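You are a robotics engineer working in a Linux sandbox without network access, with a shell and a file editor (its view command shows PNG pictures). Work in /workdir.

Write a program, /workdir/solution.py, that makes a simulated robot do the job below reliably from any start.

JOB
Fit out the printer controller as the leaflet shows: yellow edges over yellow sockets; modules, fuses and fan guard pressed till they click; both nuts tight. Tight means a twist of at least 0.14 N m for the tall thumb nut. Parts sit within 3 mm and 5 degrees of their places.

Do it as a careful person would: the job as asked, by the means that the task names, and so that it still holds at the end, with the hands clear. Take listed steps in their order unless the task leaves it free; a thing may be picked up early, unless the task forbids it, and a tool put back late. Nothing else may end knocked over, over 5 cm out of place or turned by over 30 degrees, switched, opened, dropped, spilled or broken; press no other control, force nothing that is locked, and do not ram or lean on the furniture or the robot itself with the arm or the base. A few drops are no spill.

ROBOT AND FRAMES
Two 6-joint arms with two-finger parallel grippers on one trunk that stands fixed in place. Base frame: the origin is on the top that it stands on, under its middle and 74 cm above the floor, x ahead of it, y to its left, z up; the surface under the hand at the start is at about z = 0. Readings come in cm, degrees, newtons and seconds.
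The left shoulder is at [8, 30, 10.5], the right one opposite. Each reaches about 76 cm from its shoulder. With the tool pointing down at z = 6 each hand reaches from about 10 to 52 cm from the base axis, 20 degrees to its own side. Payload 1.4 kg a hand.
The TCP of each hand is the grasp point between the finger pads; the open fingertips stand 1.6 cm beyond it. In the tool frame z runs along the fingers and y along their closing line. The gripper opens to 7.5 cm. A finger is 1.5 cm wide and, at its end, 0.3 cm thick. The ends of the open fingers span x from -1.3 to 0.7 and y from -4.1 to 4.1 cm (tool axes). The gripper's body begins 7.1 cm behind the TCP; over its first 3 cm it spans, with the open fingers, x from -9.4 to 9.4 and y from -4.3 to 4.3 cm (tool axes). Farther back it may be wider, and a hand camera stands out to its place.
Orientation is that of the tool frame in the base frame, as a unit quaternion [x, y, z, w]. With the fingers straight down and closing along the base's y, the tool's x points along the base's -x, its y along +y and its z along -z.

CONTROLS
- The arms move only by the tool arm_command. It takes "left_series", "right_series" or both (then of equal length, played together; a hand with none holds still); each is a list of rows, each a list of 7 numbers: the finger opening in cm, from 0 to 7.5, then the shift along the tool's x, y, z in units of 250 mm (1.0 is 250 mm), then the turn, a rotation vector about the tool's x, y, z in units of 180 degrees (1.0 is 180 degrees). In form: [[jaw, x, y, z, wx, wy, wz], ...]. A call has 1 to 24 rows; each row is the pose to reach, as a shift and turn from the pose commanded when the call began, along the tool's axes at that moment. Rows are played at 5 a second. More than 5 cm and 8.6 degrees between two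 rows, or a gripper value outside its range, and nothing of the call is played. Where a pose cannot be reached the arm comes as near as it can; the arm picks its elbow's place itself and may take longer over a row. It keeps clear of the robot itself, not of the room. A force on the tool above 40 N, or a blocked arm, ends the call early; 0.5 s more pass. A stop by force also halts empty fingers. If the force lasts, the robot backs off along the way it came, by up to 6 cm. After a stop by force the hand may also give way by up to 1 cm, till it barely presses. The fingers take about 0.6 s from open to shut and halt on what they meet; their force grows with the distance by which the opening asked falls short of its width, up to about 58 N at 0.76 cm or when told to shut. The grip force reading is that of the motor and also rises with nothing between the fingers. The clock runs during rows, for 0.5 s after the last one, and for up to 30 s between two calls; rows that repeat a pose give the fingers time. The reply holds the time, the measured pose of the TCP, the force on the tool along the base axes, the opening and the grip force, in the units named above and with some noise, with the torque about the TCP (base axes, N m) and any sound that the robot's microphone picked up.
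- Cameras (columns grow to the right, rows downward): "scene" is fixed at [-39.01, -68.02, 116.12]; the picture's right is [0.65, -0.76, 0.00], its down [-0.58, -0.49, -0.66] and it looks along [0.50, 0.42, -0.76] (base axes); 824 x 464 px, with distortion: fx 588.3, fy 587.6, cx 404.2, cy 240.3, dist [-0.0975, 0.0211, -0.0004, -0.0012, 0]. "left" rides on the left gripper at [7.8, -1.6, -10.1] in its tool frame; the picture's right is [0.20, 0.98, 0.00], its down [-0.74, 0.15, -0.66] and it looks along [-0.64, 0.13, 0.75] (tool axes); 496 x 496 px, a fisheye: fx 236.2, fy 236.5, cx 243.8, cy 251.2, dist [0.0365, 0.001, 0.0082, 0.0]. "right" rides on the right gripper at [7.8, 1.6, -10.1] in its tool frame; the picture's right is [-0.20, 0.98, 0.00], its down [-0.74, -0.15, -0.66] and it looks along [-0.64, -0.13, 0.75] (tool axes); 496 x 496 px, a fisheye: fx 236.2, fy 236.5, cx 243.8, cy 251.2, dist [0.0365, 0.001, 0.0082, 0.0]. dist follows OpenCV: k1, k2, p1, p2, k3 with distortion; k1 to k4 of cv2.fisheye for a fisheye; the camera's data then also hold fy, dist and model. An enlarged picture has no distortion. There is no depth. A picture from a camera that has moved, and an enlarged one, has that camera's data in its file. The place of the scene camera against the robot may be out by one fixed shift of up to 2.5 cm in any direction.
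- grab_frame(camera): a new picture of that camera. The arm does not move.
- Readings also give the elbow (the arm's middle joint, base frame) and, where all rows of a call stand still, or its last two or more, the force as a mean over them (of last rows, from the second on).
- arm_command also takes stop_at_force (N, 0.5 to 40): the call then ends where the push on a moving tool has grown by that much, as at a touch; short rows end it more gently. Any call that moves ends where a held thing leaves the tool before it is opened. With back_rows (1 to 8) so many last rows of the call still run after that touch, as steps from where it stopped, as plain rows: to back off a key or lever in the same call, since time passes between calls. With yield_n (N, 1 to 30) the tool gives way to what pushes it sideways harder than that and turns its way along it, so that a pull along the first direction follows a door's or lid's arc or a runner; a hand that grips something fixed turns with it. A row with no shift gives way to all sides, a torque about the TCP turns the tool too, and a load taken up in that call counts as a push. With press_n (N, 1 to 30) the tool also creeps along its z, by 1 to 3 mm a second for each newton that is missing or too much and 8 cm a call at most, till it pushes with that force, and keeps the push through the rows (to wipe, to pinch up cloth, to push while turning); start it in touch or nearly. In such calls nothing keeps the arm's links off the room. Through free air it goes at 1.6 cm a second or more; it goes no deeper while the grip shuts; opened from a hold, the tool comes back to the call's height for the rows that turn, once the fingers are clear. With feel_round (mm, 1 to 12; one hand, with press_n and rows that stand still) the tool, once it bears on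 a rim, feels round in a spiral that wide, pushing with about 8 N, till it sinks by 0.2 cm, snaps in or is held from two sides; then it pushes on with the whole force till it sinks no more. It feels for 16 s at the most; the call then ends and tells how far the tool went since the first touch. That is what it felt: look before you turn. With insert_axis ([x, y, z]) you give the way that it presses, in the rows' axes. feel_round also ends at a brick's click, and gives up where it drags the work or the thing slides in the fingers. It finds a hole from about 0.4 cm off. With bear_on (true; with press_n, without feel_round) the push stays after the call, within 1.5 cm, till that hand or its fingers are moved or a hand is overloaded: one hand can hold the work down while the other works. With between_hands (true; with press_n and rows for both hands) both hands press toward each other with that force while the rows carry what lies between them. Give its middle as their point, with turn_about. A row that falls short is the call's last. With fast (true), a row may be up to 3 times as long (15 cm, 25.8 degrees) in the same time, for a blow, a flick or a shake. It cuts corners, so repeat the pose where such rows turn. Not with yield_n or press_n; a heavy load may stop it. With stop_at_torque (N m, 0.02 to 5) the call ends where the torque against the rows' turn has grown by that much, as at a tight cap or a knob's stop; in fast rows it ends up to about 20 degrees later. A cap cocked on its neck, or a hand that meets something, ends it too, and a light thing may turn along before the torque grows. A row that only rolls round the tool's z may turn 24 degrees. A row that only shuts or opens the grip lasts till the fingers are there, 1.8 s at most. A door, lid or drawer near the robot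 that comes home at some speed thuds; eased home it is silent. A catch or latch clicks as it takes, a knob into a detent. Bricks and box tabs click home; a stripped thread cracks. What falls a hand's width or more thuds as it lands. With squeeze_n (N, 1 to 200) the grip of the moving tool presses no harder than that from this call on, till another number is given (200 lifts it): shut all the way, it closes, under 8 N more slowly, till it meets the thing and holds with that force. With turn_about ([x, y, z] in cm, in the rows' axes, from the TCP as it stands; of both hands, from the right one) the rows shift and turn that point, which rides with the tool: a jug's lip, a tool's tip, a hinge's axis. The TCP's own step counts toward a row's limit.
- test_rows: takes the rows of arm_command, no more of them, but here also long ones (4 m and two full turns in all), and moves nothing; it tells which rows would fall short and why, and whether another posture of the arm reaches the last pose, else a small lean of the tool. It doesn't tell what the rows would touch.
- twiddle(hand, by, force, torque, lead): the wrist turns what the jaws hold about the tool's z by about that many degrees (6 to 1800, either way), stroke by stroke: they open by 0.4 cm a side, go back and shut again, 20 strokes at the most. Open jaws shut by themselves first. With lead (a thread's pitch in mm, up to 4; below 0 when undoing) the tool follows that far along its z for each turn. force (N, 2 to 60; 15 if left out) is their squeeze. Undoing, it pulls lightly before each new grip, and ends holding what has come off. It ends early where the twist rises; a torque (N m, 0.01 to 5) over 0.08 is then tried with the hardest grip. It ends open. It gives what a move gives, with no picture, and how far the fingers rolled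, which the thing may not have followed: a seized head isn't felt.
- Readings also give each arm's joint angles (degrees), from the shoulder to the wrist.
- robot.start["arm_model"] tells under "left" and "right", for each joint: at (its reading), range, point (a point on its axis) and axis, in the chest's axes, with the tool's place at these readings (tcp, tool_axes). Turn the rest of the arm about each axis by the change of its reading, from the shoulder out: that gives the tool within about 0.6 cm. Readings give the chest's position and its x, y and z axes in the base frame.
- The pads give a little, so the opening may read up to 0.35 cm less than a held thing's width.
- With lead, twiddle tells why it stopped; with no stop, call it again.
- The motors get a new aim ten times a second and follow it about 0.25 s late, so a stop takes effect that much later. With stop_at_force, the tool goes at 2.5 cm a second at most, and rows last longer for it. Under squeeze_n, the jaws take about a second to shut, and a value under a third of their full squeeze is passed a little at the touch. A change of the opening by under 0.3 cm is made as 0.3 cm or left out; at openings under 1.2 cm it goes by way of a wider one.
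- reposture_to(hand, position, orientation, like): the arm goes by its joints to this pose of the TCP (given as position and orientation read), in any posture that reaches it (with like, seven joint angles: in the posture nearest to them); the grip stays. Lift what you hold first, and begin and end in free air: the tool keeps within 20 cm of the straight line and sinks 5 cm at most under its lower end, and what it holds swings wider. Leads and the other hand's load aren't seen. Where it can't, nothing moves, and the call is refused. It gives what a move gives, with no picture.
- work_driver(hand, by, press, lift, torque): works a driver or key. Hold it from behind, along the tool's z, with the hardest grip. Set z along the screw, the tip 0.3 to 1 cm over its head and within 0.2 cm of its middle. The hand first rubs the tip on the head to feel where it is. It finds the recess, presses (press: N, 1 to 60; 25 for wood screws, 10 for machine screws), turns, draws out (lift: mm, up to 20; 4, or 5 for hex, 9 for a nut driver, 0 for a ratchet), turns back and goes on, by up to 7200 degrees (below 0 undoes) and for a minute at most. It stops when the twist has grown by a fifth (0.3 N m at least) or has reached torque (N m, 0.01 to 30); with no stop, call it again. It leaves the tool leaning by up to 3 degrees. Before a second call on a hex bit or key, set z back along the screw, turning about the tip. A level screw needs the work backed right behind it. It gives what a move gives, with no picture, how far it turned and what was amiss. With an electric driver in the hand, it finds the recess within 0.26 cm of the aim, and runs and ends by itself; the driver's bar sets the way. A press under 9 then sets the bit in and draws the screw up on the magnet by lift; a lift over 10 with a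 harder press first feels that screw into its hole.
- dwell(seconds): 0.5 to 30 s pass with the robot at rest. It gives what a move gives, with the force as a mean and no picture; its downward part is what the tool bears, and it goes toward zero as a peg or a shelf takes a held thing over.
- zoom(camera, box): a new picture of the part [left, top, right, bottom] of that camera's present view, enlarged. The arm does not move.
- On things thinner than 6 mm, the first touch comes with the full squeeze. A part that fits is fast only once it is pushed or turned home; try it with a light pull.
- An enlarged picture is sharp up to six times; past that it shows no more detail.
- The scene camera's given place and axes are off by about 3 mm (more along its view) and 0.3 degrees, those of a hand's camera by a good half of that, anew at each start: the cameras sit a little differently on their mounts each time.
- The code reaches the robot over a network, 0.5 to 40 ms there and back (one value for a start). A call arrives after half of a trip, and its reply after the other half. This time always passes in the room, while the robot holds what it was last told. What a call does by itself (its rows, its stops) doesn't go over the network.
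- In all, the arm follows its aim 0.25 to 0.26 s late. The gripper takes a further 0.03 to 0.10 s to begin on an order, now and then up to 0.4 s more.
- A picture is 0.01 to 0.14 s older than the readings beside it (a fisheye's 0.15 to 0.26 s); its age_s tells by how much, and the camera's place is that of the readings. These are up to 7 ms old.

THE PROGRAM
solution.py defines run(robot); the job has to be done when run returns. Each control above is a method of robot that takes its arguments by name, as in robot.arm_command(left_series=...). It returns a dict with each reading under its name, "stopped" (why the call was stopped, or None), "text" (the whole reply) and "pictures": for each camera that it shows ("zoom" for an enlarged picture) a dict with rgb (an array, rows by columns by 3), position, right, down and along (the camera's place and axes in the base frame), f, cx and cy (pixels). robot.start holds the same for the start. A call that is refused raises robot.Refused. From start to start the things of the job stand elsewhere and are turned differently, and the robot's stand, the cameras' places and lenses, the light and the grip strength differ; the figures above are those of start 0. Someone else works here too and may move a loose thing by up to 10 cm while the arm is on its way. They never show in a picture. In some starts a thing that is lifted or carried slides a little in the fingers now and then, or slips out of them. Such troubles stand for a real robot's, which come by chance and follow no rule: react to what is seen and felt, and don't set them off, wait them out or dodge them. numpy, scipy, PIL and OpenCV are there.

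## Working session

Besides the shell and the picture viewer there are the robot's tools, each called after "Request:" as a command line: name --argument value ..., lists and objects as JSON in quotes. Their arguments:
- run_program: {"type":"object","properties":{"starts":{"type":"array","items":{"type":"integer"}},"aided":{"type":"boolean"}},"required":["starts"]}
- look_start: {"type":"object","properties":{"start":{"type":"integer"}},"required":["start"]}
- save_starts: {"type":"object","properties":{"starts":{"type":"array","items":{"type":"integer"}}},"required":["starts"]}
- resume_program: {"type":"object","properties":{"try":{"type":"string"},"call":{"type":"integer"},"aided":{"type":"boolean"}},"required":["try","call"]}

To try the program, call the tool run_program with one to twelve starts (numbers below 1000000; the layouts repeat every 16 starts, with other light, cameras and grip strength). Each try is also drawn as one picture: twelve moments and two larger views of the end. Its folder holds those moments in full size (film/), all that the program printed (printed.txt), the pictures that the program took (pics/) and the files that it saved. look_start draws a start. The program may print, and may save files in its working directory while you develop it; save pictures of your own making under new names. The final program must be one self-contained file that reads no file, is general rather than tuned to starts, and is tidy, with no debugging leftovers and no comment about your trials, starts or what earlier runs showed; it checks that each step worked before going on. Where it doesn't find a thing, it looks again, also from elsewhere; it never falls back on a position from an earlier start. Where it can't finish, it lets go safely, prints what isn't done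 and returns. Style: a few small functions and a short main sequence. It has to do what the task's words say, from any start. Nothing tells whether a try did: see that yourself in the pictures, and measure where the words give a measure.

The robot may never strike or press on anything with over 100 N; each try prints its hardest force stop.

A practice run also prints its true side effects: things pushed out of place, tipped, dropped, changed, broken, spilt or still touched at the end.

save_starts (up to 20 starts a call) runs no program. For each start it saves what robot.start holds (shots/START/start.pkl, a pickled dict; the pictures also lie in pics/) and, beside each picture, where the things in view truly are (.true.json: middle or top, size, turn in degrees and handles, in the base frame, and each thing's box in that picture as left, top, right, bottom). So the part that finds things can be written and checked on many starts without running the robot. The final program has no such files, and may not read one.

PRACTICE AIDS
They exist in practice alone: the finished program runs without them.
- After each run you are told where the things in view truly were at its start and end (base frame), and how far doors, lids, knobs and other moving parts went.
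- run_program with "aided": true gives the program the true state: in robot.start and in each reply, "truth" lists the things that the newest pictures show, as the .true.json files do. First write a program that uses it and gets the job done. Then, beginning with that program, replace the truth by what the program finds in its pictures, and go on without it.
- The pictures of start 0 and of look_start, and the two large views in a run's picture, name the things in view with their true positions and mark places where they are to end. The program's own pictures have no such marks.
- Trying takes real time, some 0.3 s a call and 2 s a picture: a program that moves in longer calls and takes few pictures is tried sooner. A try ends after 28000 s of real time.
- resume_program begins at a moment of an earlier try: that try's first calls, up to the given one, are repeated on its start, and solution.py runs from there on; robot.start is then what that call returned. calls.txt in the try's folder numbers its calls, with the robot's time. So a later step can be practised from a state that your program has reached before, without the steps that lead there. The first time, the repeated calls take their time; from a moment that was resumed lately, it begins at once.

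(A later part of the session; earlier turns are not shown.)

```bash
cd /workdir; cat src/l_grasps.py src/m_handling.py src/n_fitting.py
```

```text
# ---------------------------------------------------------------- ways to hold a part
# A grasp is the tool's pose in the part's frame.

PITCHES, SPARE, EDGE = (0, 12, -12, 24, -24, 36, -36), 0.7, 0.58  # degrees; cm beside a part; half a fingertip's width
REACH_SLACK = 4  # degrees
PASSING, SHIFTING = 4, 30  # the costs of a pass from hand to hand, and of laying a part down to pick it anew


@dataclass
class Grasps:
    frames: np.ndarray
    widths: np.ndarray
    costs: np.ndarray

    def __getitem__(self, among):
        return Grasps(self.frames[among], self.widths[among], self.costs[among])

    def __add__(self, other):
        return Grasps(*(np.concatenate(pair) for pair in zip(vars(self).values(), vars(other).values())))

    def plus(self, costs):
        """Those that further costs leave possible, the cheapest first."""
        costs = self.costs + costs
        return Grasps(self.frames, self.widths, costs)[np.argsort(costs)[: np.isfinite(costs).sum()]]


def gathered(entries):
    return Grasps(*map(np.array, zip(*entries)))


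@functools.cache
def top_grasps(kind):
    height, *widths = kind.top
    return gathered((pose((0, 0, height + rise + EDGE * abs(np.sin(np.radians(pitch))))) @ turn(Z, yaw) @ DOWN
                     @ turn(Y, pitch) @ pose(-TIP * Z), widths[1 - round(yaw / 90) % 2], (pitch / 17) ** 2 + 8 * rise)
                    for yaw in range(0, 360, 30 if kind is NUT else 90) for pitch in PITCHES for rise in kind.rises)


@functools.cache
def side_grasps(kind):
    """The fingers reach in across the part's axis, or along it for a part that only has to be shifted."""
    edge, *widths = kind.side
    entries = []
    for quarter, pitch, flip in itertools.product(range(4), PITCHES, (0, 180)):
        level = turn(Z, 90 * quarter) @ frame_along(-Y, Z)
        depth, width = widths[1 - quarter % 2], widths[quarter % 2]
        tool = turn(Z, flip) @ pose((0, 0, min(depth / 2, 0.6) - TIP))
        entries.append((pose((0, 0, edge - EDGE)) @ level @ turn(Y, pitch) @ tool, width, (pitch / 25) ** 2))
        if depth < 1 or kind.shape.radius < 1.8:
            entries.append((pose(kind.shape.centre) @ level @ turn(Z, 90) @ turn(Y, pitch) @ tool, 2 * kind.shape.centre[2], 3 + (pitch / 25) ** 2))
    return gathered(entries)


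def barred(possible):
    return np.where(possible, 0, np.inf)


def strain(bench, arm, tools, opening=None):
    """The cost of poses that take the joints near their limits, there or on the way down to them."""
    slack = np.min([arm.slack(poses) for poses in (tools, tools @ pose(-3 * Z), bench.raised(arm, tools @ pose(-3 * Z), opening))], 0)
    return barred(slack > REACH_SLACK) + 8 / np.maximum(slack, 1)


def fitting_costs(bench, arm, kind, place, grasps):
    """For each grasp: the cost of fitting the part with it, and the pose that the part then gets."""
    goals = bench.board @ pose(place) @ kind.symmetries
    tools = goals[:, None] @ grasps.frames
    lean = angle_between(grasps.frames[:, :3, 2], -Z)
    costs = strain(bench, arm, tools, 3) + barred((lean < kind.most_lean) & (arm.slack(pose(4 * Z) @ tools) > REACH_SLACK))
    costs += abs(arm.solve(tools)[..., 5]) / 100 if kind is NUT else 0
    costs, shape = np.nan_to_num(costs, nan=np.inf), board_shape(bench)
    best = costs.argmin(0)
    costs = costs.min(0)
    for k in np.flatnonzero(np.isfinite(costs)):
        spheres = arm.hand_spheres(grasps.widths[k] + 0.5)
        room = shape.clearance(moved(inverse(bench.board) @ tools[best[k], k], spheres[:, :3])) - spheres[:, 3]
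        costs[k] += barred(room.min() > -0.05 and room[spheres[:, 3] > 0].min() > 1)
    return costs, goals[best]


def fitting_grasps(bench, arm, kind, place):
    grasps = top_grasps(kind)
    return grasps.plus(fitting_costs(bench, arm, kind, place, grasps)[0])


def passing_costs(giver, grasp, width, takes):
    """The cost of taking the part with each of some grasps while the giver has it in a grasp of its own."""
    hand = Shape(placed(grasp, giver.hand_solids(width) + fingers(round(width + 1, 1)).solids), 99)
    costs = []
    for frame, wide in zip(takes.frames, takes.widths):
        spheres = np.concatenate([giver.other.hand_spheres(wide + spare) for spare in (0, 2 * SPARE)])
        room = (hand.clearance(moved(frame, spheres[:, :3])) - spheres[:, 3]).min()
        costs.append(barred(room > 0.05) + 0.3 / (0.1 + max(room, 0)))
    return np.array(costs)


def useful_grasps(bench, arm, kind, place):
    """All grasps, each with the cost of what has to follow it: fitting, passing on, or laying down elsewhere."""
    grasps = top_grasps(kind) + side_grasps(kind) if kind.side else top_grasps(kind)
    takes = fitting_grasps(bench, arm.other, kind, place)[:10]
    costs = np.minimum(fitting_costs(bench, arm, kind, place, grasps)[0], SHIFTING)
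    for k in np.flatnonzero(angle_between(grasps.frames[:, :3, 2], -Z) > 60):
        passing = takes.costs + passing_costs(arm, grasps.frames[k], grasps.widths[k], takes)
        costs[k] = min(costs[k], PASSING + passing.min(initial=np.inf))
    return grasps.plus(costs)


def picking_poses(kind, frame, grasps, opening):
    """Poses of the tool for a part that lies in some pose: the fingers are level and stay above the ground.
    Also how far that leaves them from where the grasps would have them (cm, degrees)."""
    tools = frame[..., None, :, :] @ grasps.frames
    tips, closing = moved(tools, TIP * Z), tools[..., :3, 1]
    across = unit(closing * (1, 1, 0) + 1e-9 * X)
    along = unit(tools[..., :3, 2] - (tools[..., :3, 2] * across).sum(-1, keepdims=True) * across)
    level = frame_along(along, np.cross(across, along), tips - TIP * along)
    heights = moved(frame, kind.shape.corners)[..., 2]
    ground = heights.min(-1) + np.clip(0.5 * np.ptp(heights, axis=-1) - 0.4, -0.1, 0.3)
    sunk = np.maximum(ground[..., None] - moved(level, fingers(opening).corners)[..., 2].min(-1), 0)
    return pose(sunk[..., None] * Z) @ level, sunk, angle_between(closing, across)


def picking_costs(bench, arm, kind, frame, grasps):
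    """The cost of each grasp for a part that lies in some pose (or in each of several), by the arm's reach alone."""
    tools, sunk, skew = picking_poses(kind, frame, grasps, 3.0)
    steep = angle_between(tools[..., :3, 2], -Z)
    return (strain(bench, arm, tools, 3) + barred((steep < 42) & (skew < (46 if kind is NUT else 36)) & (sunk < 0.9))
            + (skew / 20) ** 2 * (kind is not NUT) + 4 * sunk ** 2 + (steep / 25) ** 2), tools


def picking_grasps(bench, arm, kind, frame, grasps):
    """The grasps that can pick a part where it lies, clear of all about it, the best first."""
    grasps = grasps.plus(picking_costs(bench, arm, kind, frame, grasps)[0])[:40]
    centre, costs = middle(kind, frame), []
    heights, fixed = bench.chart.heights(centre, kind.shape.radius + 0.8), bench.fixtures(-3, centre)
    for tool, width in zip(picking_poses(kind, frame, grasps, 3.0)[0], grasps.widths):
        opening = min(width + 2 * SPARE, WIDEST)
        centres, radii = (values[7:] for values in arm.spheres(arm.solve(tool), opening))
        lows = centres[:, 2] - radii
        room = board_shape(bench).clearance(moved(inverse(bench.board), centres[radii == 0] + 0.45 * Z)).min()
        clash = np.maximum(bench.chart.at(heights, centres) - lows, 0).max()
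        costs.append(barred(bench.gaps(arm, arm.solve(tool), fixed, opening) > 0.7 and lows[radii > 0].min() > 0.8
                            and not bench.folded(arm, arm.solve(tool))) + 4 * clash + 40 * max(0.1 - room, 0))
    return grasps.plus(np.array(costs))
# ---------------------------------------------------------------- picking up, passing on and laying down

def take_hold(arm, kind, frame, width):
    """Shuts the fingers on a part that is in a known pose between them."""
    arm.grip(0)
    if not width - 0.7 < arm.gap < width + 0.9 or arm.gap < 0.08:
        raise Setback("the fingers didn't meet the part")
    arm.load, arm.held = kind, inverse(arm.tool) @ frame


def let_go(arm, spare=SPARE):
    arm.load = None
    arm.grip(arm.gap + 0.3 + 2 * spare)


def look_in_hand(arm):
    """Finds out how the load sits between the fingers."""
    kind, guess = arm.load, arm.tool @ arm.held
    if arm.gap < 0.08:
        raise Setback("the part has slipped out")
    view = arm.close_view(middle(kind, guess), 1.2 * kind.shape.radius + 0.6)
    arm.held = inverse(arm.tool) @ follow(view, kind, guess, 0.7, (0, 14, -14, 28, -28), arm.tool[:3, 1])


def close_in(arm, kind, frame, aim, blind=False):
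    """Brings the open fingers about a part, looking at it on the way. The aim gives the tool's pose for the part's."""
    for back in (1.8, 1.8, 1.8, 0):
        view = arm.close_view(middle(kind, frame), 1.2 * kind.shape.radius + 1.5)
        view.blockers = view.blockers[: 1 if blind else None]
        before, frame = frame, follow(view, kind, frame, 1.5, (0, 12, -12), Z)
        if apart(before, frame)[1] > 35:
            raise Setback("the part lies otherwise than it seemed")
        tool = aim(frame)
        if length((moved(inverse(tool), moved(arm.tool, TIP * Z)))[:2]) < 0.25 and apart(arm.tool, tool)[0] < 2.4 or not back:
            break
        arm.slide(tool @ pose(-back * Z))
    arm.slide(tool, 1.0)
    if apart(arm.tool, tool)[0] > 0.12:
        arm.slide(tool, 1.0)
    return frame


def pick_up(bench, kind, options):
    """Finds a part and lifts it with the arm and grasp that serve best."""
    arm, frame = find(bench, kind)
    choices = [(each, picking_grasps(bench, each, kind, frame, options[each])) for each in bench.arms]
    arm, grasps = min(choices, key=lambda choice: choice[1].costs.min(initial=np.inf) - 0.5 * (choice[0] is arm))
    if not len(grasps.costs):
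        raise Setback("it lies out of reach")
    grasp = grasps[:1]
    options[arm] = options[arm].plus(3.0 * (apart(options[arm].frames, grasp.frames[0])[1] < 15))

    def aim(seen):
        return picking_poses(kind, seen, grasp, 3.0)[0][0]

    bench.make_room(arm, aim(frame))
    arm.opening = min(grasp.widths[0] + 2 * SPARE, WIDEST)
    bench.travel(arm, aim(frame) @ pose(-3 * Z))
    frame = close_in(arm, kind, frame, aim)
    take_hold(arm, kind, frame, grasp.widths[0])
    arm.slide(pose(3 * Z) @ arm.tool)
    bench.chart.clear(middle(kind, frame), kind.shape.radius + 1.2)
    bench.forget(middle(kind, frame))
    return arm


def meeting_places(bench, giver, takes, count=8000):
    """Poses of a held part in mid-air, with the number of a grasp for the other hand, the handiest first."""
    taker = giver.other
    frames = pose(bench.random.uniform((16, -24, 9), (44, 24, 20), (count, 3)), Rotation.random(count, rng=bench.random).as_matrix())
    frames = frames[giver.slack(frames @ inverse(giver.held)) > 8]
    gives, tools = frames @ inverse(giver.held), frames[:, None] @ takes.frames
    slack = np.minimum(taker.slack(tools), taker.slack(tools @ pose(-5 * Z)))
    slack = np.minimum(slack, np.minimum(giver.slack(gives), giver.slack(gives @ pose(-5 * Z)))[:, None])
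    over_board = np.maximum(16 - length(frames[:, :2, 3] - bench.board[:2, 3]), 0)
    costs = takes.costs + barred(slack > 7) + 30 / np.maximum(slack, 1) + (frames[:, 2, 3] / 5 + over_board / 5 + bench.effort(giver, gives) / 2)[:, None]
    for number, k in zip(*np.unravel_index(np.argsort(costs, axis=None)[: min(np.isfinite(costs).sum(), 150)], costs.shape)):
        giving, taking = giver.solve(gives[number]), taker.solve(tools[number, k] @ pose(np.outer((0, -5), Z)))
        fixed = bench.fixtures(CRUISE - 1)
        if (bench.gaps(giver, giving, fixed + taker.link_solids(taking[0])) > 1 and not bench.folded(giver, giving)
                and bench.gaps(taker, taking, fixed + giver.link_solids(giving), 3).min() > 1 and not bench.folded(taker, taking).any()):
            yield frames[number], k


def hand_over(bench, giver, place):
    """Passes the load to the other hand, in a grasp to fit it with; False where there is none."""
    kind, taker = giver.load, giver.other
    takes = fitting_grasps(bench, taker, kind, place)
    takes = takes.plus(passing_costs(giver, inverse(giver.held), giver.gap + 0.15, takes))[:8]
    frame, k = next(meeting_places(bench, giver, takes), (None, None))
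    if frame is None:
        return False
    bench.make_room(giver, frame @ inverse(giver.held))
    bench.travel(giver, frame @ inverse(giver.held))
    look_in_hand(giver)
    frame, taker.opening = giver.tool @ giver.held, takes.widths[k] + 2 * SPARE
    bench.travel(taker, frame @ takes.frames[k] @ pose(-4.5 * Z))
    frame = close_in(taker, kind, frame, lambda seen: seen @ takes.frames[k], blind=True)
    take_hold(taker, kind, frame, takes.widths[k])
    let_go(giver, 0.4)
    giver.slide(giver.tool @ pose(-5 * Z))
    return True


def lay_down(bench, arm, options, count=900):
    """Lays the load on open ground, in a place and a way from which it can be picked better."""
    kind, room = arm.load, bench.chart.room()
    points = bench.random.uniform((14, -52, 0), (47, 52, 0), (20 * count, 3))
    points = points[np.argsort(-np.minimum(bench.chart.at(room, points), kind.shape.radius + 3), kind="stable")[:count]]
    attitudes_ = inverse(frame_along(np.array([Z, X, -X, Y, -Y]), (0.6, 0.5, 0.4)))
    attitude = attitudes_[(attitudes_ @ inverse(arm.held))[:, 2, 2].argmin()]
    frames = pose(points) @ turn(Z, bench.random.uniform(0, 360, count)) @ attitude @ pose(-kind.shape.centre)
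    frames = pose(-moved(frames, kind.shape.corners)[..., 2].min(-1)[:, None] * Z) @ frames
    costs = strain(bench, arm, frames @ inverse(arm.held))
    frames, costs = frames[np.isfinite(costs)], costs[np.isfinite(costs)]
    further = []
    for each in bench.arms:
        grasps = options[each][angle_between((attitude @ options[each].frames)[:, :3, 2], -Z) < 42][:24]
        further.append((grasps.costs + picking_costs(bench, each, kind, frames, grasps)[0]).min(-1, initial=2 * SHIFTING))
    costs += np.min(further, 0) + bench.effort(arm, frames @ inverse(arm.held)) / 2 + 3 * np.maximum(
        kind.shape.radius + 3 - bench.chart.at(room, middle(kind, frames)), 0)
    tools = frames @ inverse(arm.held)
    costs += barred(bench.gaps(arm, arm.solve(tools), bench.fixtures(-1)) > 0.5) + barred(~bench.folded(arm, arm.solve(tools)))
    if not np.isfinite(costs).any():
        raise Setback("there is nowhere to lay it")
    bench.make_room(arm, tools[costs.argmin()])
    bench.travel(arm, pose(1.5 * Z) @ tools[costs.argmin()])
    lowest = min(moved(arm.tool, fingers(round(arm.gap, 1)).corners)[:, 2].min(), moved(arm.tool @ arm.held, kind.shape.corners)[:, 2].min())
    arm.settle(pose(-lowest * Z) @ arm.tool, tries=2)
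    bench.note(middle(kind, arm.tool @ arm.held), kind)
    let_go(arm)
    arm.slide(arm.tool @ pose(-3 * Z))


def fetch(bench, kind, place):
    """Ends with an arm that holds a part so that it can fit it; gives that arm and the pose for the part."""
    options = {arm: useful_grasps(bench, arm, kind, place) for arm in bench.arms}
    for _ in range(7):
        arm = next((arm for arm in bench.arms if arm.load), None) or pick_up(bench, kind, options)
        look_in_hand(arm)
        costs, goals = fitting_costs(bench, arm, kind, place, gathered([(inverse(arm.held), arm.gap + 0.15, 0)]))
        if np.isfinite(costs[0]):
            return arm, goals[0]
        if not hand_over(bench, arm, place):
            lay_down(bench, arm, options)
    raise Setback("it can't be taken the right way")
# ---------------------------------------------------------------- fitting a part

def sight_place(bench, arm, goal):
    """From one close picture: a goal on the board as it shows there. The load's pose in the hand is renewed."""
    kind, place, part = arm.load, inverse(bench.board) @ goal, arm.tool @ arm.held
    radius = kind.shape.radius + 1.6
    view = arm.close_view((middle(kind, part) + goal[:3, 3] + kind.entry * Z) / 2, radius)
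    seen = fit(view, kind.shape, part, 0.12, (0.2, 3))
    part = seen.frame if seen.share > SURE - 0.08 else follow(view, kind, part, 0.5, (0, 12, -12), arm.tool[:3, 1])
    arm.held = inverse(arm.tool) @ part
    view.blockers.append((kind.shape, part))
    board = track(view, board_shape(bench), [bench.board], 0.7, place[:3, 3] + 0.6 * Z, radius, (0.5, 0.4))
    if board.share < SEEN:
        raise Setback("its place can't be made out")
    return board.frame @ place


def miss_of(arm, seen):
    miss = to_twist(inverse(seen) @ arm.tool @ arm.held)
    log('miss', miss[:3], np.degrees(miss[3:]), 'held', fmt(arm.held))
    return miss[:3], np.degrees(miss[3:])


def line_up(bench, arm, goal):
    """Brings the load to just over its place; gives the place as last seen."""
    kind = arm.load
    for count in range(8):
        seen = sight_place(bench, arm, goal)
        shift, angles = miss_of(arm, seen)
        if length(shift[:2]) < 0.08 + 0.01 * count and shift[2] < kind.entry + 0.55 and length(angles) < 1.5 + 0.3 * count:
            break
        arm.slide(seen @ pose((kind.entry + 0.3) * Z) @ inverse(arm.held), 1.0)
    return seen


def fit_part(bench, arm, goal):
    kind, arm.clicked = arm.load, False
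    bench.make_room(arm, goal @ inverse(arm.held))
    bench.travel(arm, goal @ pose((kind.entry + 1.8) * Z) @ inverse(arm.held))
    for _ in range(4):
        seen = line_up(bench, arm, goal)
        down = -seen[:3, 2]
        arm.press(down, 4)
        shift, angles = miss_of(arm, sight_place(bench, arm, goal))
        if length(shift[:2]) < 0.24:
            if shift[2] > 0.35:
                arm.press(down, 15 if kind.clicks else 8, feel_round=2)
                shift, angles = miss_of(arm, sight_place(bench, arm, goal))
            if kind.clicks and not arm.clicked:
                arm.press(down, 16)
            if kind.clicks and not arm.clicked:
                arm.press(down, 28)
            arm.press(down, 1, 8)
            shift, angles = miss_of(arm, sight_place(bench, arm, goal))
            if arm.clicked or not kind.clicks and shift[2] < 0.35:
                break
        arm.slide(pose((kind.entry + 1.0 - shift[2]) * Z) @ arm.tool)
    if kind is NUT:
        for _ in range(4):
            reply = arm.call("twiddle", hand=arm.side, by=1080, lead=0.8, torque=0.25, force=20)
            log(reply["text"])
            arm.close_view(goal[:3, 3], 4)
        arm.opening = arm.gap
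    let_go(arm, 0.25)
    arm.slide(arm.tool @ pose(-3 * Z))
    view = arm.close_view(goal[:3, 3], kind.shape.radius + 1.6)
    board = track(view, board_shape(bench), [bench.board], 0.7, (inverse(bench.board) @ goal)[:3, 3], kind.shape.radius + 1.6, (0.5, 0.4))
    seen = board.frame @ inverse(bench.board) @ goal
    log('final   ', fmt(inverse(seen) @ follow(view, kind, seen, 0.5)))
```

```bash
cd /workdir; cat dev/hook.py dev/r_try.py dev/build.py dev/lg; cat dev/lib.py dev/cs.py
```

```text
# ================================================================ development hook
import json, os, pickle, time, traceback, sys, io
np.set_printoptions(precision=2, suppress=True, linewidth=200)
class Dev: calls=0; t=0.; depth=0; file=None; cases=[]; truth={}; bench=None; cpu=0.; offset=0
def log(*a):
    if Dev.file is None: Dev.file=open('log.txt','w',buffering=1)
    print('%4d %6.1f'%(Dev.calls,Dev.t),'  '*Dev.depth,*a,file=Dev.file)
def fmt(v):
    if isinstance(v,Arm): return v.side
    if isinstance(v,Kind): return v.name
    if isinstance(v,Sighting): return '<%s share %.2f n %d>'%(fmt(v.frame),v.share,v.count)
    if isinstance(v,np.ndarray):
        if v.shape==(4,4): return '[%.2f %.2f %.2f z(%.2f %.2f %.2f) x(%.2f %.2f %.2f)]'%(*v[:3,3],*v[:3,2],*v[:3,0])
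        return str(v) if v.size<8 else 'array%s'%(v.shape,)
    if isinstance(v,(tuple,list)): return '('+', '.join(fmt(e) for e in v[:6])+')'
    if isinstance(v,float): return '%.2f'%v
    if isinstance(v,(int,str,bool,type(None),np.bool_)): return str(v)
    return ''
class Proxy:
    def __init__(s,robot): s.robot=robot; s.start=robot.start; s.Refused=robot.Refused; s.note(robot.start)
    def note(s,r):
        for c,p in r.get('pictures',{}).items():
            os.makedirs('my',exist_ok=True); p['file']='%s/my/%03d_%s.png'%(os.getcwd(),Dev.calls,c); cv2.imwrite(p['file'],p['rgb'][...,::-1],[cv2.IMWRITE_PNG_COMPRESSION,1])
            json.dump({k:np.asarray(v).tolist() for k,v in p.items() if k!='rgb'},open(p['file'][:-4]+'.json','w'))
        Dev.t=r.get('t',Dev.t)
    def __getattr__(s,name):
        def call(**k):
            t=time.process_time()-Dev.cpu
            try: r=getattr(s.robot,name)(**k)
            except s.Refused as e: log('REFUSED',name,e); raise
            Dev.calls+=1; s.note(r); Dev.cpu=time.process_time()
            if name not in('zoom','grab_frame'):
                side=k.get('hand') or ('left' if 'left_series' in k else 'right'); rows=k.get(side+'_series',[[0]])
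                words=r['text'].split('\n')[0] if 'left_position' in r else r['text']
                log('.',name[:3],side[0],len(rows),{a:b for a,b in k.items() if 'series' not in a and a not in('hand','insert_axis')} or '','jaw %.2f gap %.2f grip %.0f'%(rows[-1][0],r[side+'_finger_gap'],r[side+'_grip_force']),
                    'p',np.array(r[side+'_position']),'F',np.round(r[side+'_contact_force']).astype(int),'cpu %.1f'%t if t>.5 else '',words_of(r))
            return r
        return call
def words_of(r):
    import re
    lines=[l for l in r['text'].split('\n') if not re.match(r'\s*(t|left|right|chest|stops)[_ :]',l)]
    return re.sub(r'\s+',' ',' | '.join(lines))[:400]
def shape_name(sh):
    for k in KINDS:
        if k.shape is sh: return k.name
    return 'board' if sh is BOARD else 'leaflet' if sh is LEAFLET else sh.solids
def trace(name,owner=None):
    f=getattr(owner,name) if owner else globals()[name]
    def g(*a,**k):
        log(name,*[fmt(v) for v in a],*['%s=%s'%(n,fmt(v)) for n,v in k.items()]); Dev.depth+=1
        try: r=f(*a,**k)
        except Setback as e: log('SETBACK',e); raise
        finally: Dev.depth-=1
        if r is not None: log('=',name,fmt(r))
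        return r
    setattr(owner,name,g) if owner else globals().__setitem__(name,g)
def record(name):
    f=globals()[name]
    def g(view,shape,*a,**k):
        if getattr(Dev,'inside',0): return f(view,shape,*a,**k)
        Dev.inside=1
        try: r=f(view,shape,*a,**k)
        finally: Dev.inside=0
        n=shape_name(shape)
        with open('cases.pkl','ab') as out:
            pickle.dump(dict(fn=name,call=Dev.calls,file=view.file,gain=view.gain,camera=view.camera,blockers=[(b.solids,T) for b,T in view.blockers],shape=n,args=a,kw=k,frame=r.frame,share=r.share,count=r.count),out)
        log('~',name,n if isinstance(n,str) else 'shape',fmt(r))
        return r
    globals()[name]=g
_init=View.__init__
def _view_init(s,picture,gain,*a,**k): _init(s,picture,gain,*a,**k); s.file=picture.get('file'); s.gain=gain
View.__init__=_view_init
for _n in ('fit','track','search'): record(_n)
TRACED='get_bearings sweep study_board find_leaflet'.split()
class Pk(pickle.Pickler):
    def persistent_id(s,o):
        if isinstance(o,Kind): return ('kind',o.name)
        if isinstance(o,Proxy): return ('robot',)
        if type(o).__module__==Bench.__module__ and not isinstance(o,type):
            if id(o) in s.seen: return ('ref',id(o))
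            s.seen[id(o)]=o; return ('obj',id(o),type(o).__name__)
def save_bench(bench,name):
    if isinstance(bench.chart.__dict__.get('colours'),dict): bench.chart.forget_colours()
    with open(name,'wb') as f:
        p=Pk(f); p.seen={}; p.dump(bench); done=set()
        while len(done)<len(p.seen):
            for i,o in list(p.seen.items()):
                if i not in done: done.add(i); p.dump((i,o.__dict__))
def load_bench(name,robot):
    objs={}
    class U(pickle.Unpickler):
        def persistent_load(s,k):
            if k[0]=='kind': return next(x for x in KINDS if x.name==k[1])
            if k[0]=='robot': return robot
            if k[0]=='obj': objs[k[1]]=object.__new__(globals()[k[2]])
            return objs[k[1]]
    with open(name,'rb') as f:
        u=U(f); bench=u.load()
        while True:
            try: i,d=u.load()
            except EOFError: return bench
            objs[i].__dict__.update(d)
def dev_run(robot,body):
    for n in TRACED:
        if '.' in n: trace(n.split('.')[1],globals()[n.split('.')[0]])
        elif n in globals(): trace(n)
    t=time.time()
    try: body(Proxy(robot))
    except Exception: log(traceback.format_exc()); print('CRASH',traceback.format_exc()[-300:])
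    print(os.path.basename(os.getcwd()),'t %.0f real %.0f calls %d'%(Dev.t,time.time()-t,Dev.calls))
TRACED+='find inspect identify pick_up close_in take_hold look_in_hand hand_over lay_down fetch line_up fit_part chart_anew Bench.park'.split()
PLAN={0:[4,6,7,8],3:[9,10,11,12,13],4:[7,8,4,6],5:[9,10,12,13]}
def body(robot):
    bench=Bench(robot); get_bearings(bench,robot.start['pictures'])
    for n in PLAN[int(os.getcwd().split('start')[-1])]:
        kind,place=STEPS[n]
        save_bench(bench,'bench%d_%d.pkl'%(n,Dev.calls)); log('STEP',n)
        try:
            arm,goal=fetch(bench,kind,place); fit_part(bench,arm,goal); bench.fitted.append((kind,place))
        except (Setback,Missing) as e:
            log('FAILED',n,e); print('failed',n,e)
            if any(a.load for a in bench.arms) or kind is LID: return
def run(robot): dev_run(robot,body)
"""build.py [final | EXTRA.py ...]: src/*.py -> solution.py, with the tracing hook unless final."""
import glob,sys
parts=[open(f).read().strip('\n') for f in sorted(glob.glob('/workdir/src/*.py'))]
args=sys.argv[1:]
if args!=['final']: parts+=[open('/workdir/dev/'+f).read() for f in ['hook.py']+args]
text='\n\n\n'.join(parts)+'\n'
compile(text,'solution.py','exec'); open('/workdir/solution.py','w').write(text); print(text.count('\n'),'lines')
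#!/bin/bash
# usage: lg run from to [regex to drop]
awk -v a=$2 -v b=$3 '$1>=a && $1<=b' /workdir/runs/$1/log.txt | grep -v -E "${4:-zzzz}" | sed -E 's/^ *([0-9]+) +[0-9.]+ +/\1 /; s/ +/ /g; s/\b0\.([0-9])/.\1/g; s/ x\([^)]*\)//g; s/ cpu [0-9.]+//; s/; the commanded pose is now.*//; s/ share / /; s/\. arm //; s/ n [0-9]+>/>/; s/ jaw / j/; s/ gap / g/; s/ grip / f/' | cut -c1-${5:-200}
import glob,os,sys,pickle,time,json
for _f in sorted(glob.glob('/workdir/src/*.py')): exec(compile(open(_f).read(),_f,'exec'))
np.set_printoptions(precision=3,suppress=True,linewidth=200)
def shot(s): return pickle.load(open(f'/workdir/shots/{s}/start.pkl','rb'))
def truth(s):
    out=[]
    for c in ('scene','left','right'):
        for t in json.load(open(f'/workdir/shots/{s}/pics/000_{c}.true.json'))['things']:
            if not any(t['name']==o['name'] and t['centre']==o['centre'] for o in out): out.append(t)
    return out
def load(path):
    p=json.load(open(path[:-4]+'.json')); p={k:(np.array(v) if isinstance(v,list) else v) for k,v in p.items()}
    p['rgb']=cv2.imread(path)[:,:,::-1].copy(); return p
def show(ims,name='m',cols=None):
    cols=cols or len(ims); H=max(i.shape[0] for i in ims); W=max(i.shape[1] for i in ims)
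    ims=[np.pad(i,((0,H-i.shape[0]+2),(0,W-i.shape[1]+2),(0,0))) for i in ims]; ims+=[ims[0]*0]*(-len(ims)%cols)
    cv2.imwrite(f'/workdir/pics/{name}.png',np.vstack([np.hstack(ims[i:i+cols]) for i in range(0,len(ims),cols)])[:,:,::-1])
def plot(x,ys,title='',size=(300,220),line=False):
    im=np.full((size[1],size[0],3),255,np.uint8); x=np.asarray(x,float); ys=np.atleast_2d(np.asarray(ys,float))
    x0,x1,y0,y1=x.min(),x.max(),np.nanmin(ys),np.nanmax(ys); f=lambda a,b:(int(10+(a-x0)/(x1-x0+1e-9)*(size[0]-20)),int(size[1]-10-(b-y0)/(y1-y0+1e-9)*(size[1]-35)))
    cv2.line(im,f(x0,0),f(x1,0),(180,)*3); cv2.line(im,f(0,y0),f(0,y1),(180,)*3)
    for y,c in zip(ys,[(200,0,0),(0,0,200),(0,150,0),(0,0,0),(200,120,0),(160,0,160)]):
        for i,(a,b) in enumerate(zip(x,y)):
            if np.isfinite(b):
                cv2.circle(im,f(a,b),2,c,-1)
                if line and i: cv2.line(im,f(x[i-1],y[i-1]),f(a,b),c)
    cv2.putText(im,'%s x %.2f..%.2f y %.2f..%.2f'%(title,x0,x1,y0,y1),(2,12),0,.38,(0,0,0)); return im
def view_of(p,gain=1.,blockers=()):
    if isinstance(p,str): p=load(p)
    return View(p,gain,frame_along(p['along'],p['right'],p['position']),blockers)
def draw(v,items,size=None,crop=None):
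    im=(255*np.clip(v.rgb,0,1)**.7).astype(np.uint8)
    for (sh,T),c in zip(items,[(255,0,255),(0,255,255),(255,255,0),(0,255,0)]*9):
        for u in np.round(v.pixels(moved(T,Outline(v,sh,T,3000).points))).astype(int): im[u[1],u[0]]=c; im[u[1]+1,u[0]]=(255,255,255)
    if crop:
        sh,T=items[0]; C=moved(T,sh.centre); r=int(min(400,crop*sh.radius*v.focal/length(C-v.eye))); c=np.clip(v.pixels(C),0,495).astype(int)+r
        im=np.pad(im,((r,r),(r,r),(0,0)))[c[1]-r:c[1]+r,c[0]-r:c[0]+r]
    return cv2.resize(im,(size,size),interpolation=cv2.INTER_AREA) if size else im
def label(im,t): im=im.copy(); cv2.putText(im,t,(2,11),0,.38,(0,0,0),3); cv2.putText(im,t,(2,11),0,.38,(255,255,255)); return im
exec(compile(open('/workdir/dev/hook.py').read().split("_init=View.__init__")[0],'hook','exec'))
exec(compile('class Pk'+open('/workdir/dev/hook.py').read().split("class Pk")[1],'hook','exec'))
np.set_printoptions(precision=2,suppress=True,linewidth=200)
def run_dir(r): return r if '/' in r else '/workdir/runs/'+r
def bench_of(r,name='bench.pkl'): return load_bench(run_dir(r)+'/'+name,None)
def cases(r):
    out=[]
    with open(run_dir(r)+'/cases.pkl','rb') as f:
        while True:
            try: out.append(pickle.load(f))
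            except EOFError: return out
def case_view(c): return View(load(c['file']),c['gain'],c['camera'],[(Shape(s,99),T) for s,T in c['blockers']])
def case_shape(c):
    n=c['shape']
    return Shape(n,.15) if not isinstance(n,str) else BOARD if n=='board' else LEAFLET if n=='leaflet' else next(k.shape for k in KINDS if k.name==n)
def chart_image(ch): return (255*np.clip(ch.rgb*np.where(ch.ignored[...,None],.45,1),0,1)**.7).astype(np.uint8)[::-1,::-1].copy()
def chart_px(ch,p): c=(np.asarray(p)[:2]-ch.points[0,0,:2])/CHART_CELL; return int(ch.quality.shape[1]-1-c[1]),int(ch.quality.shape[0]-1-c[0])

def plan_bench(s):
    b=load_bench('/workdir/dev/benches/%d.pkl'%s,None); b.chart.mark(b.board,b.leaflet); b.notes=[]
    for a in b.arms: a.palm_spheres=np.concatenate([beads(*l) for l in palm(a.mount[:3,3])]); a.palm_solids=[bar(*l) for l in palm(a.mount[:3,3])]
    return b
from lib import *
# usage: cs.py size cols run:call[:crop][r] ...   (r = raw as well)
size,cols=int(sys.argv[1]),int(sys.argv[2]); ims=[]; cache={}
for a in sys.argv[3:]:
    raw=a.endswith('r'); run,call,*crop=a.rstrip('r').split(':'); crop=float(crop[0]) if crop else None
    cs=[c for c in cache.setdefault(run,None) or cache.__setitem__(run,cases(run)) or cache[run] if c['call']==int(call)]
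    best={}
    for c in cs:
        n=c['shape'] if isinstance(c['shape'],str) else 'shape'
        if n not in best and (not best or n in('shape','board')) or n in best and c['share']>best[n]['share']: best[n]=c
    cs=list(best.values()); v=case_view(cs[0]); items=[(case_shape(c),c['frame']) for c in cs]
    if raw:
        O=Outline; ims.append(draw(v,[(Shape([box(*items[0][0].centre[:2],*[2*items[0][0].radius/3**.5]*2,items[0][0].centre[2]-items[0][0].radius/3**.5,items[0][0].centre[2]+items[0][0].radius/3**.5,'dark')],99),items[0][1])],size,crop) if 0 else None)
        rgb=v.rgb; im=(255*np.clip(rgb,0,1)**.7).astype(np.uint8)
        if crop:
            sh,T=items[0]; C=moved(T,sh.centre); r=int(min(400,crop*sh.radius*v.focal/length(C-v.eye))); c=np.clip(v.pixels(C),0,495).astype(int)+r
            im=np.pad(im,((r,r),(r,r),(0,0)))[c[1]-r:c[1]+r,c[0]-r:c[0]+r]
        ims[-1]=cv2.resize(im,(size,size),interpolation=cv2.INTER_AREA)
    ims.append(label(draw(v,items,size,crop),'%s %s '%(run[-2:],call)+' '.join('%.2f'%c['share'] for c in cs)))
show(ims,cols=cols)
```

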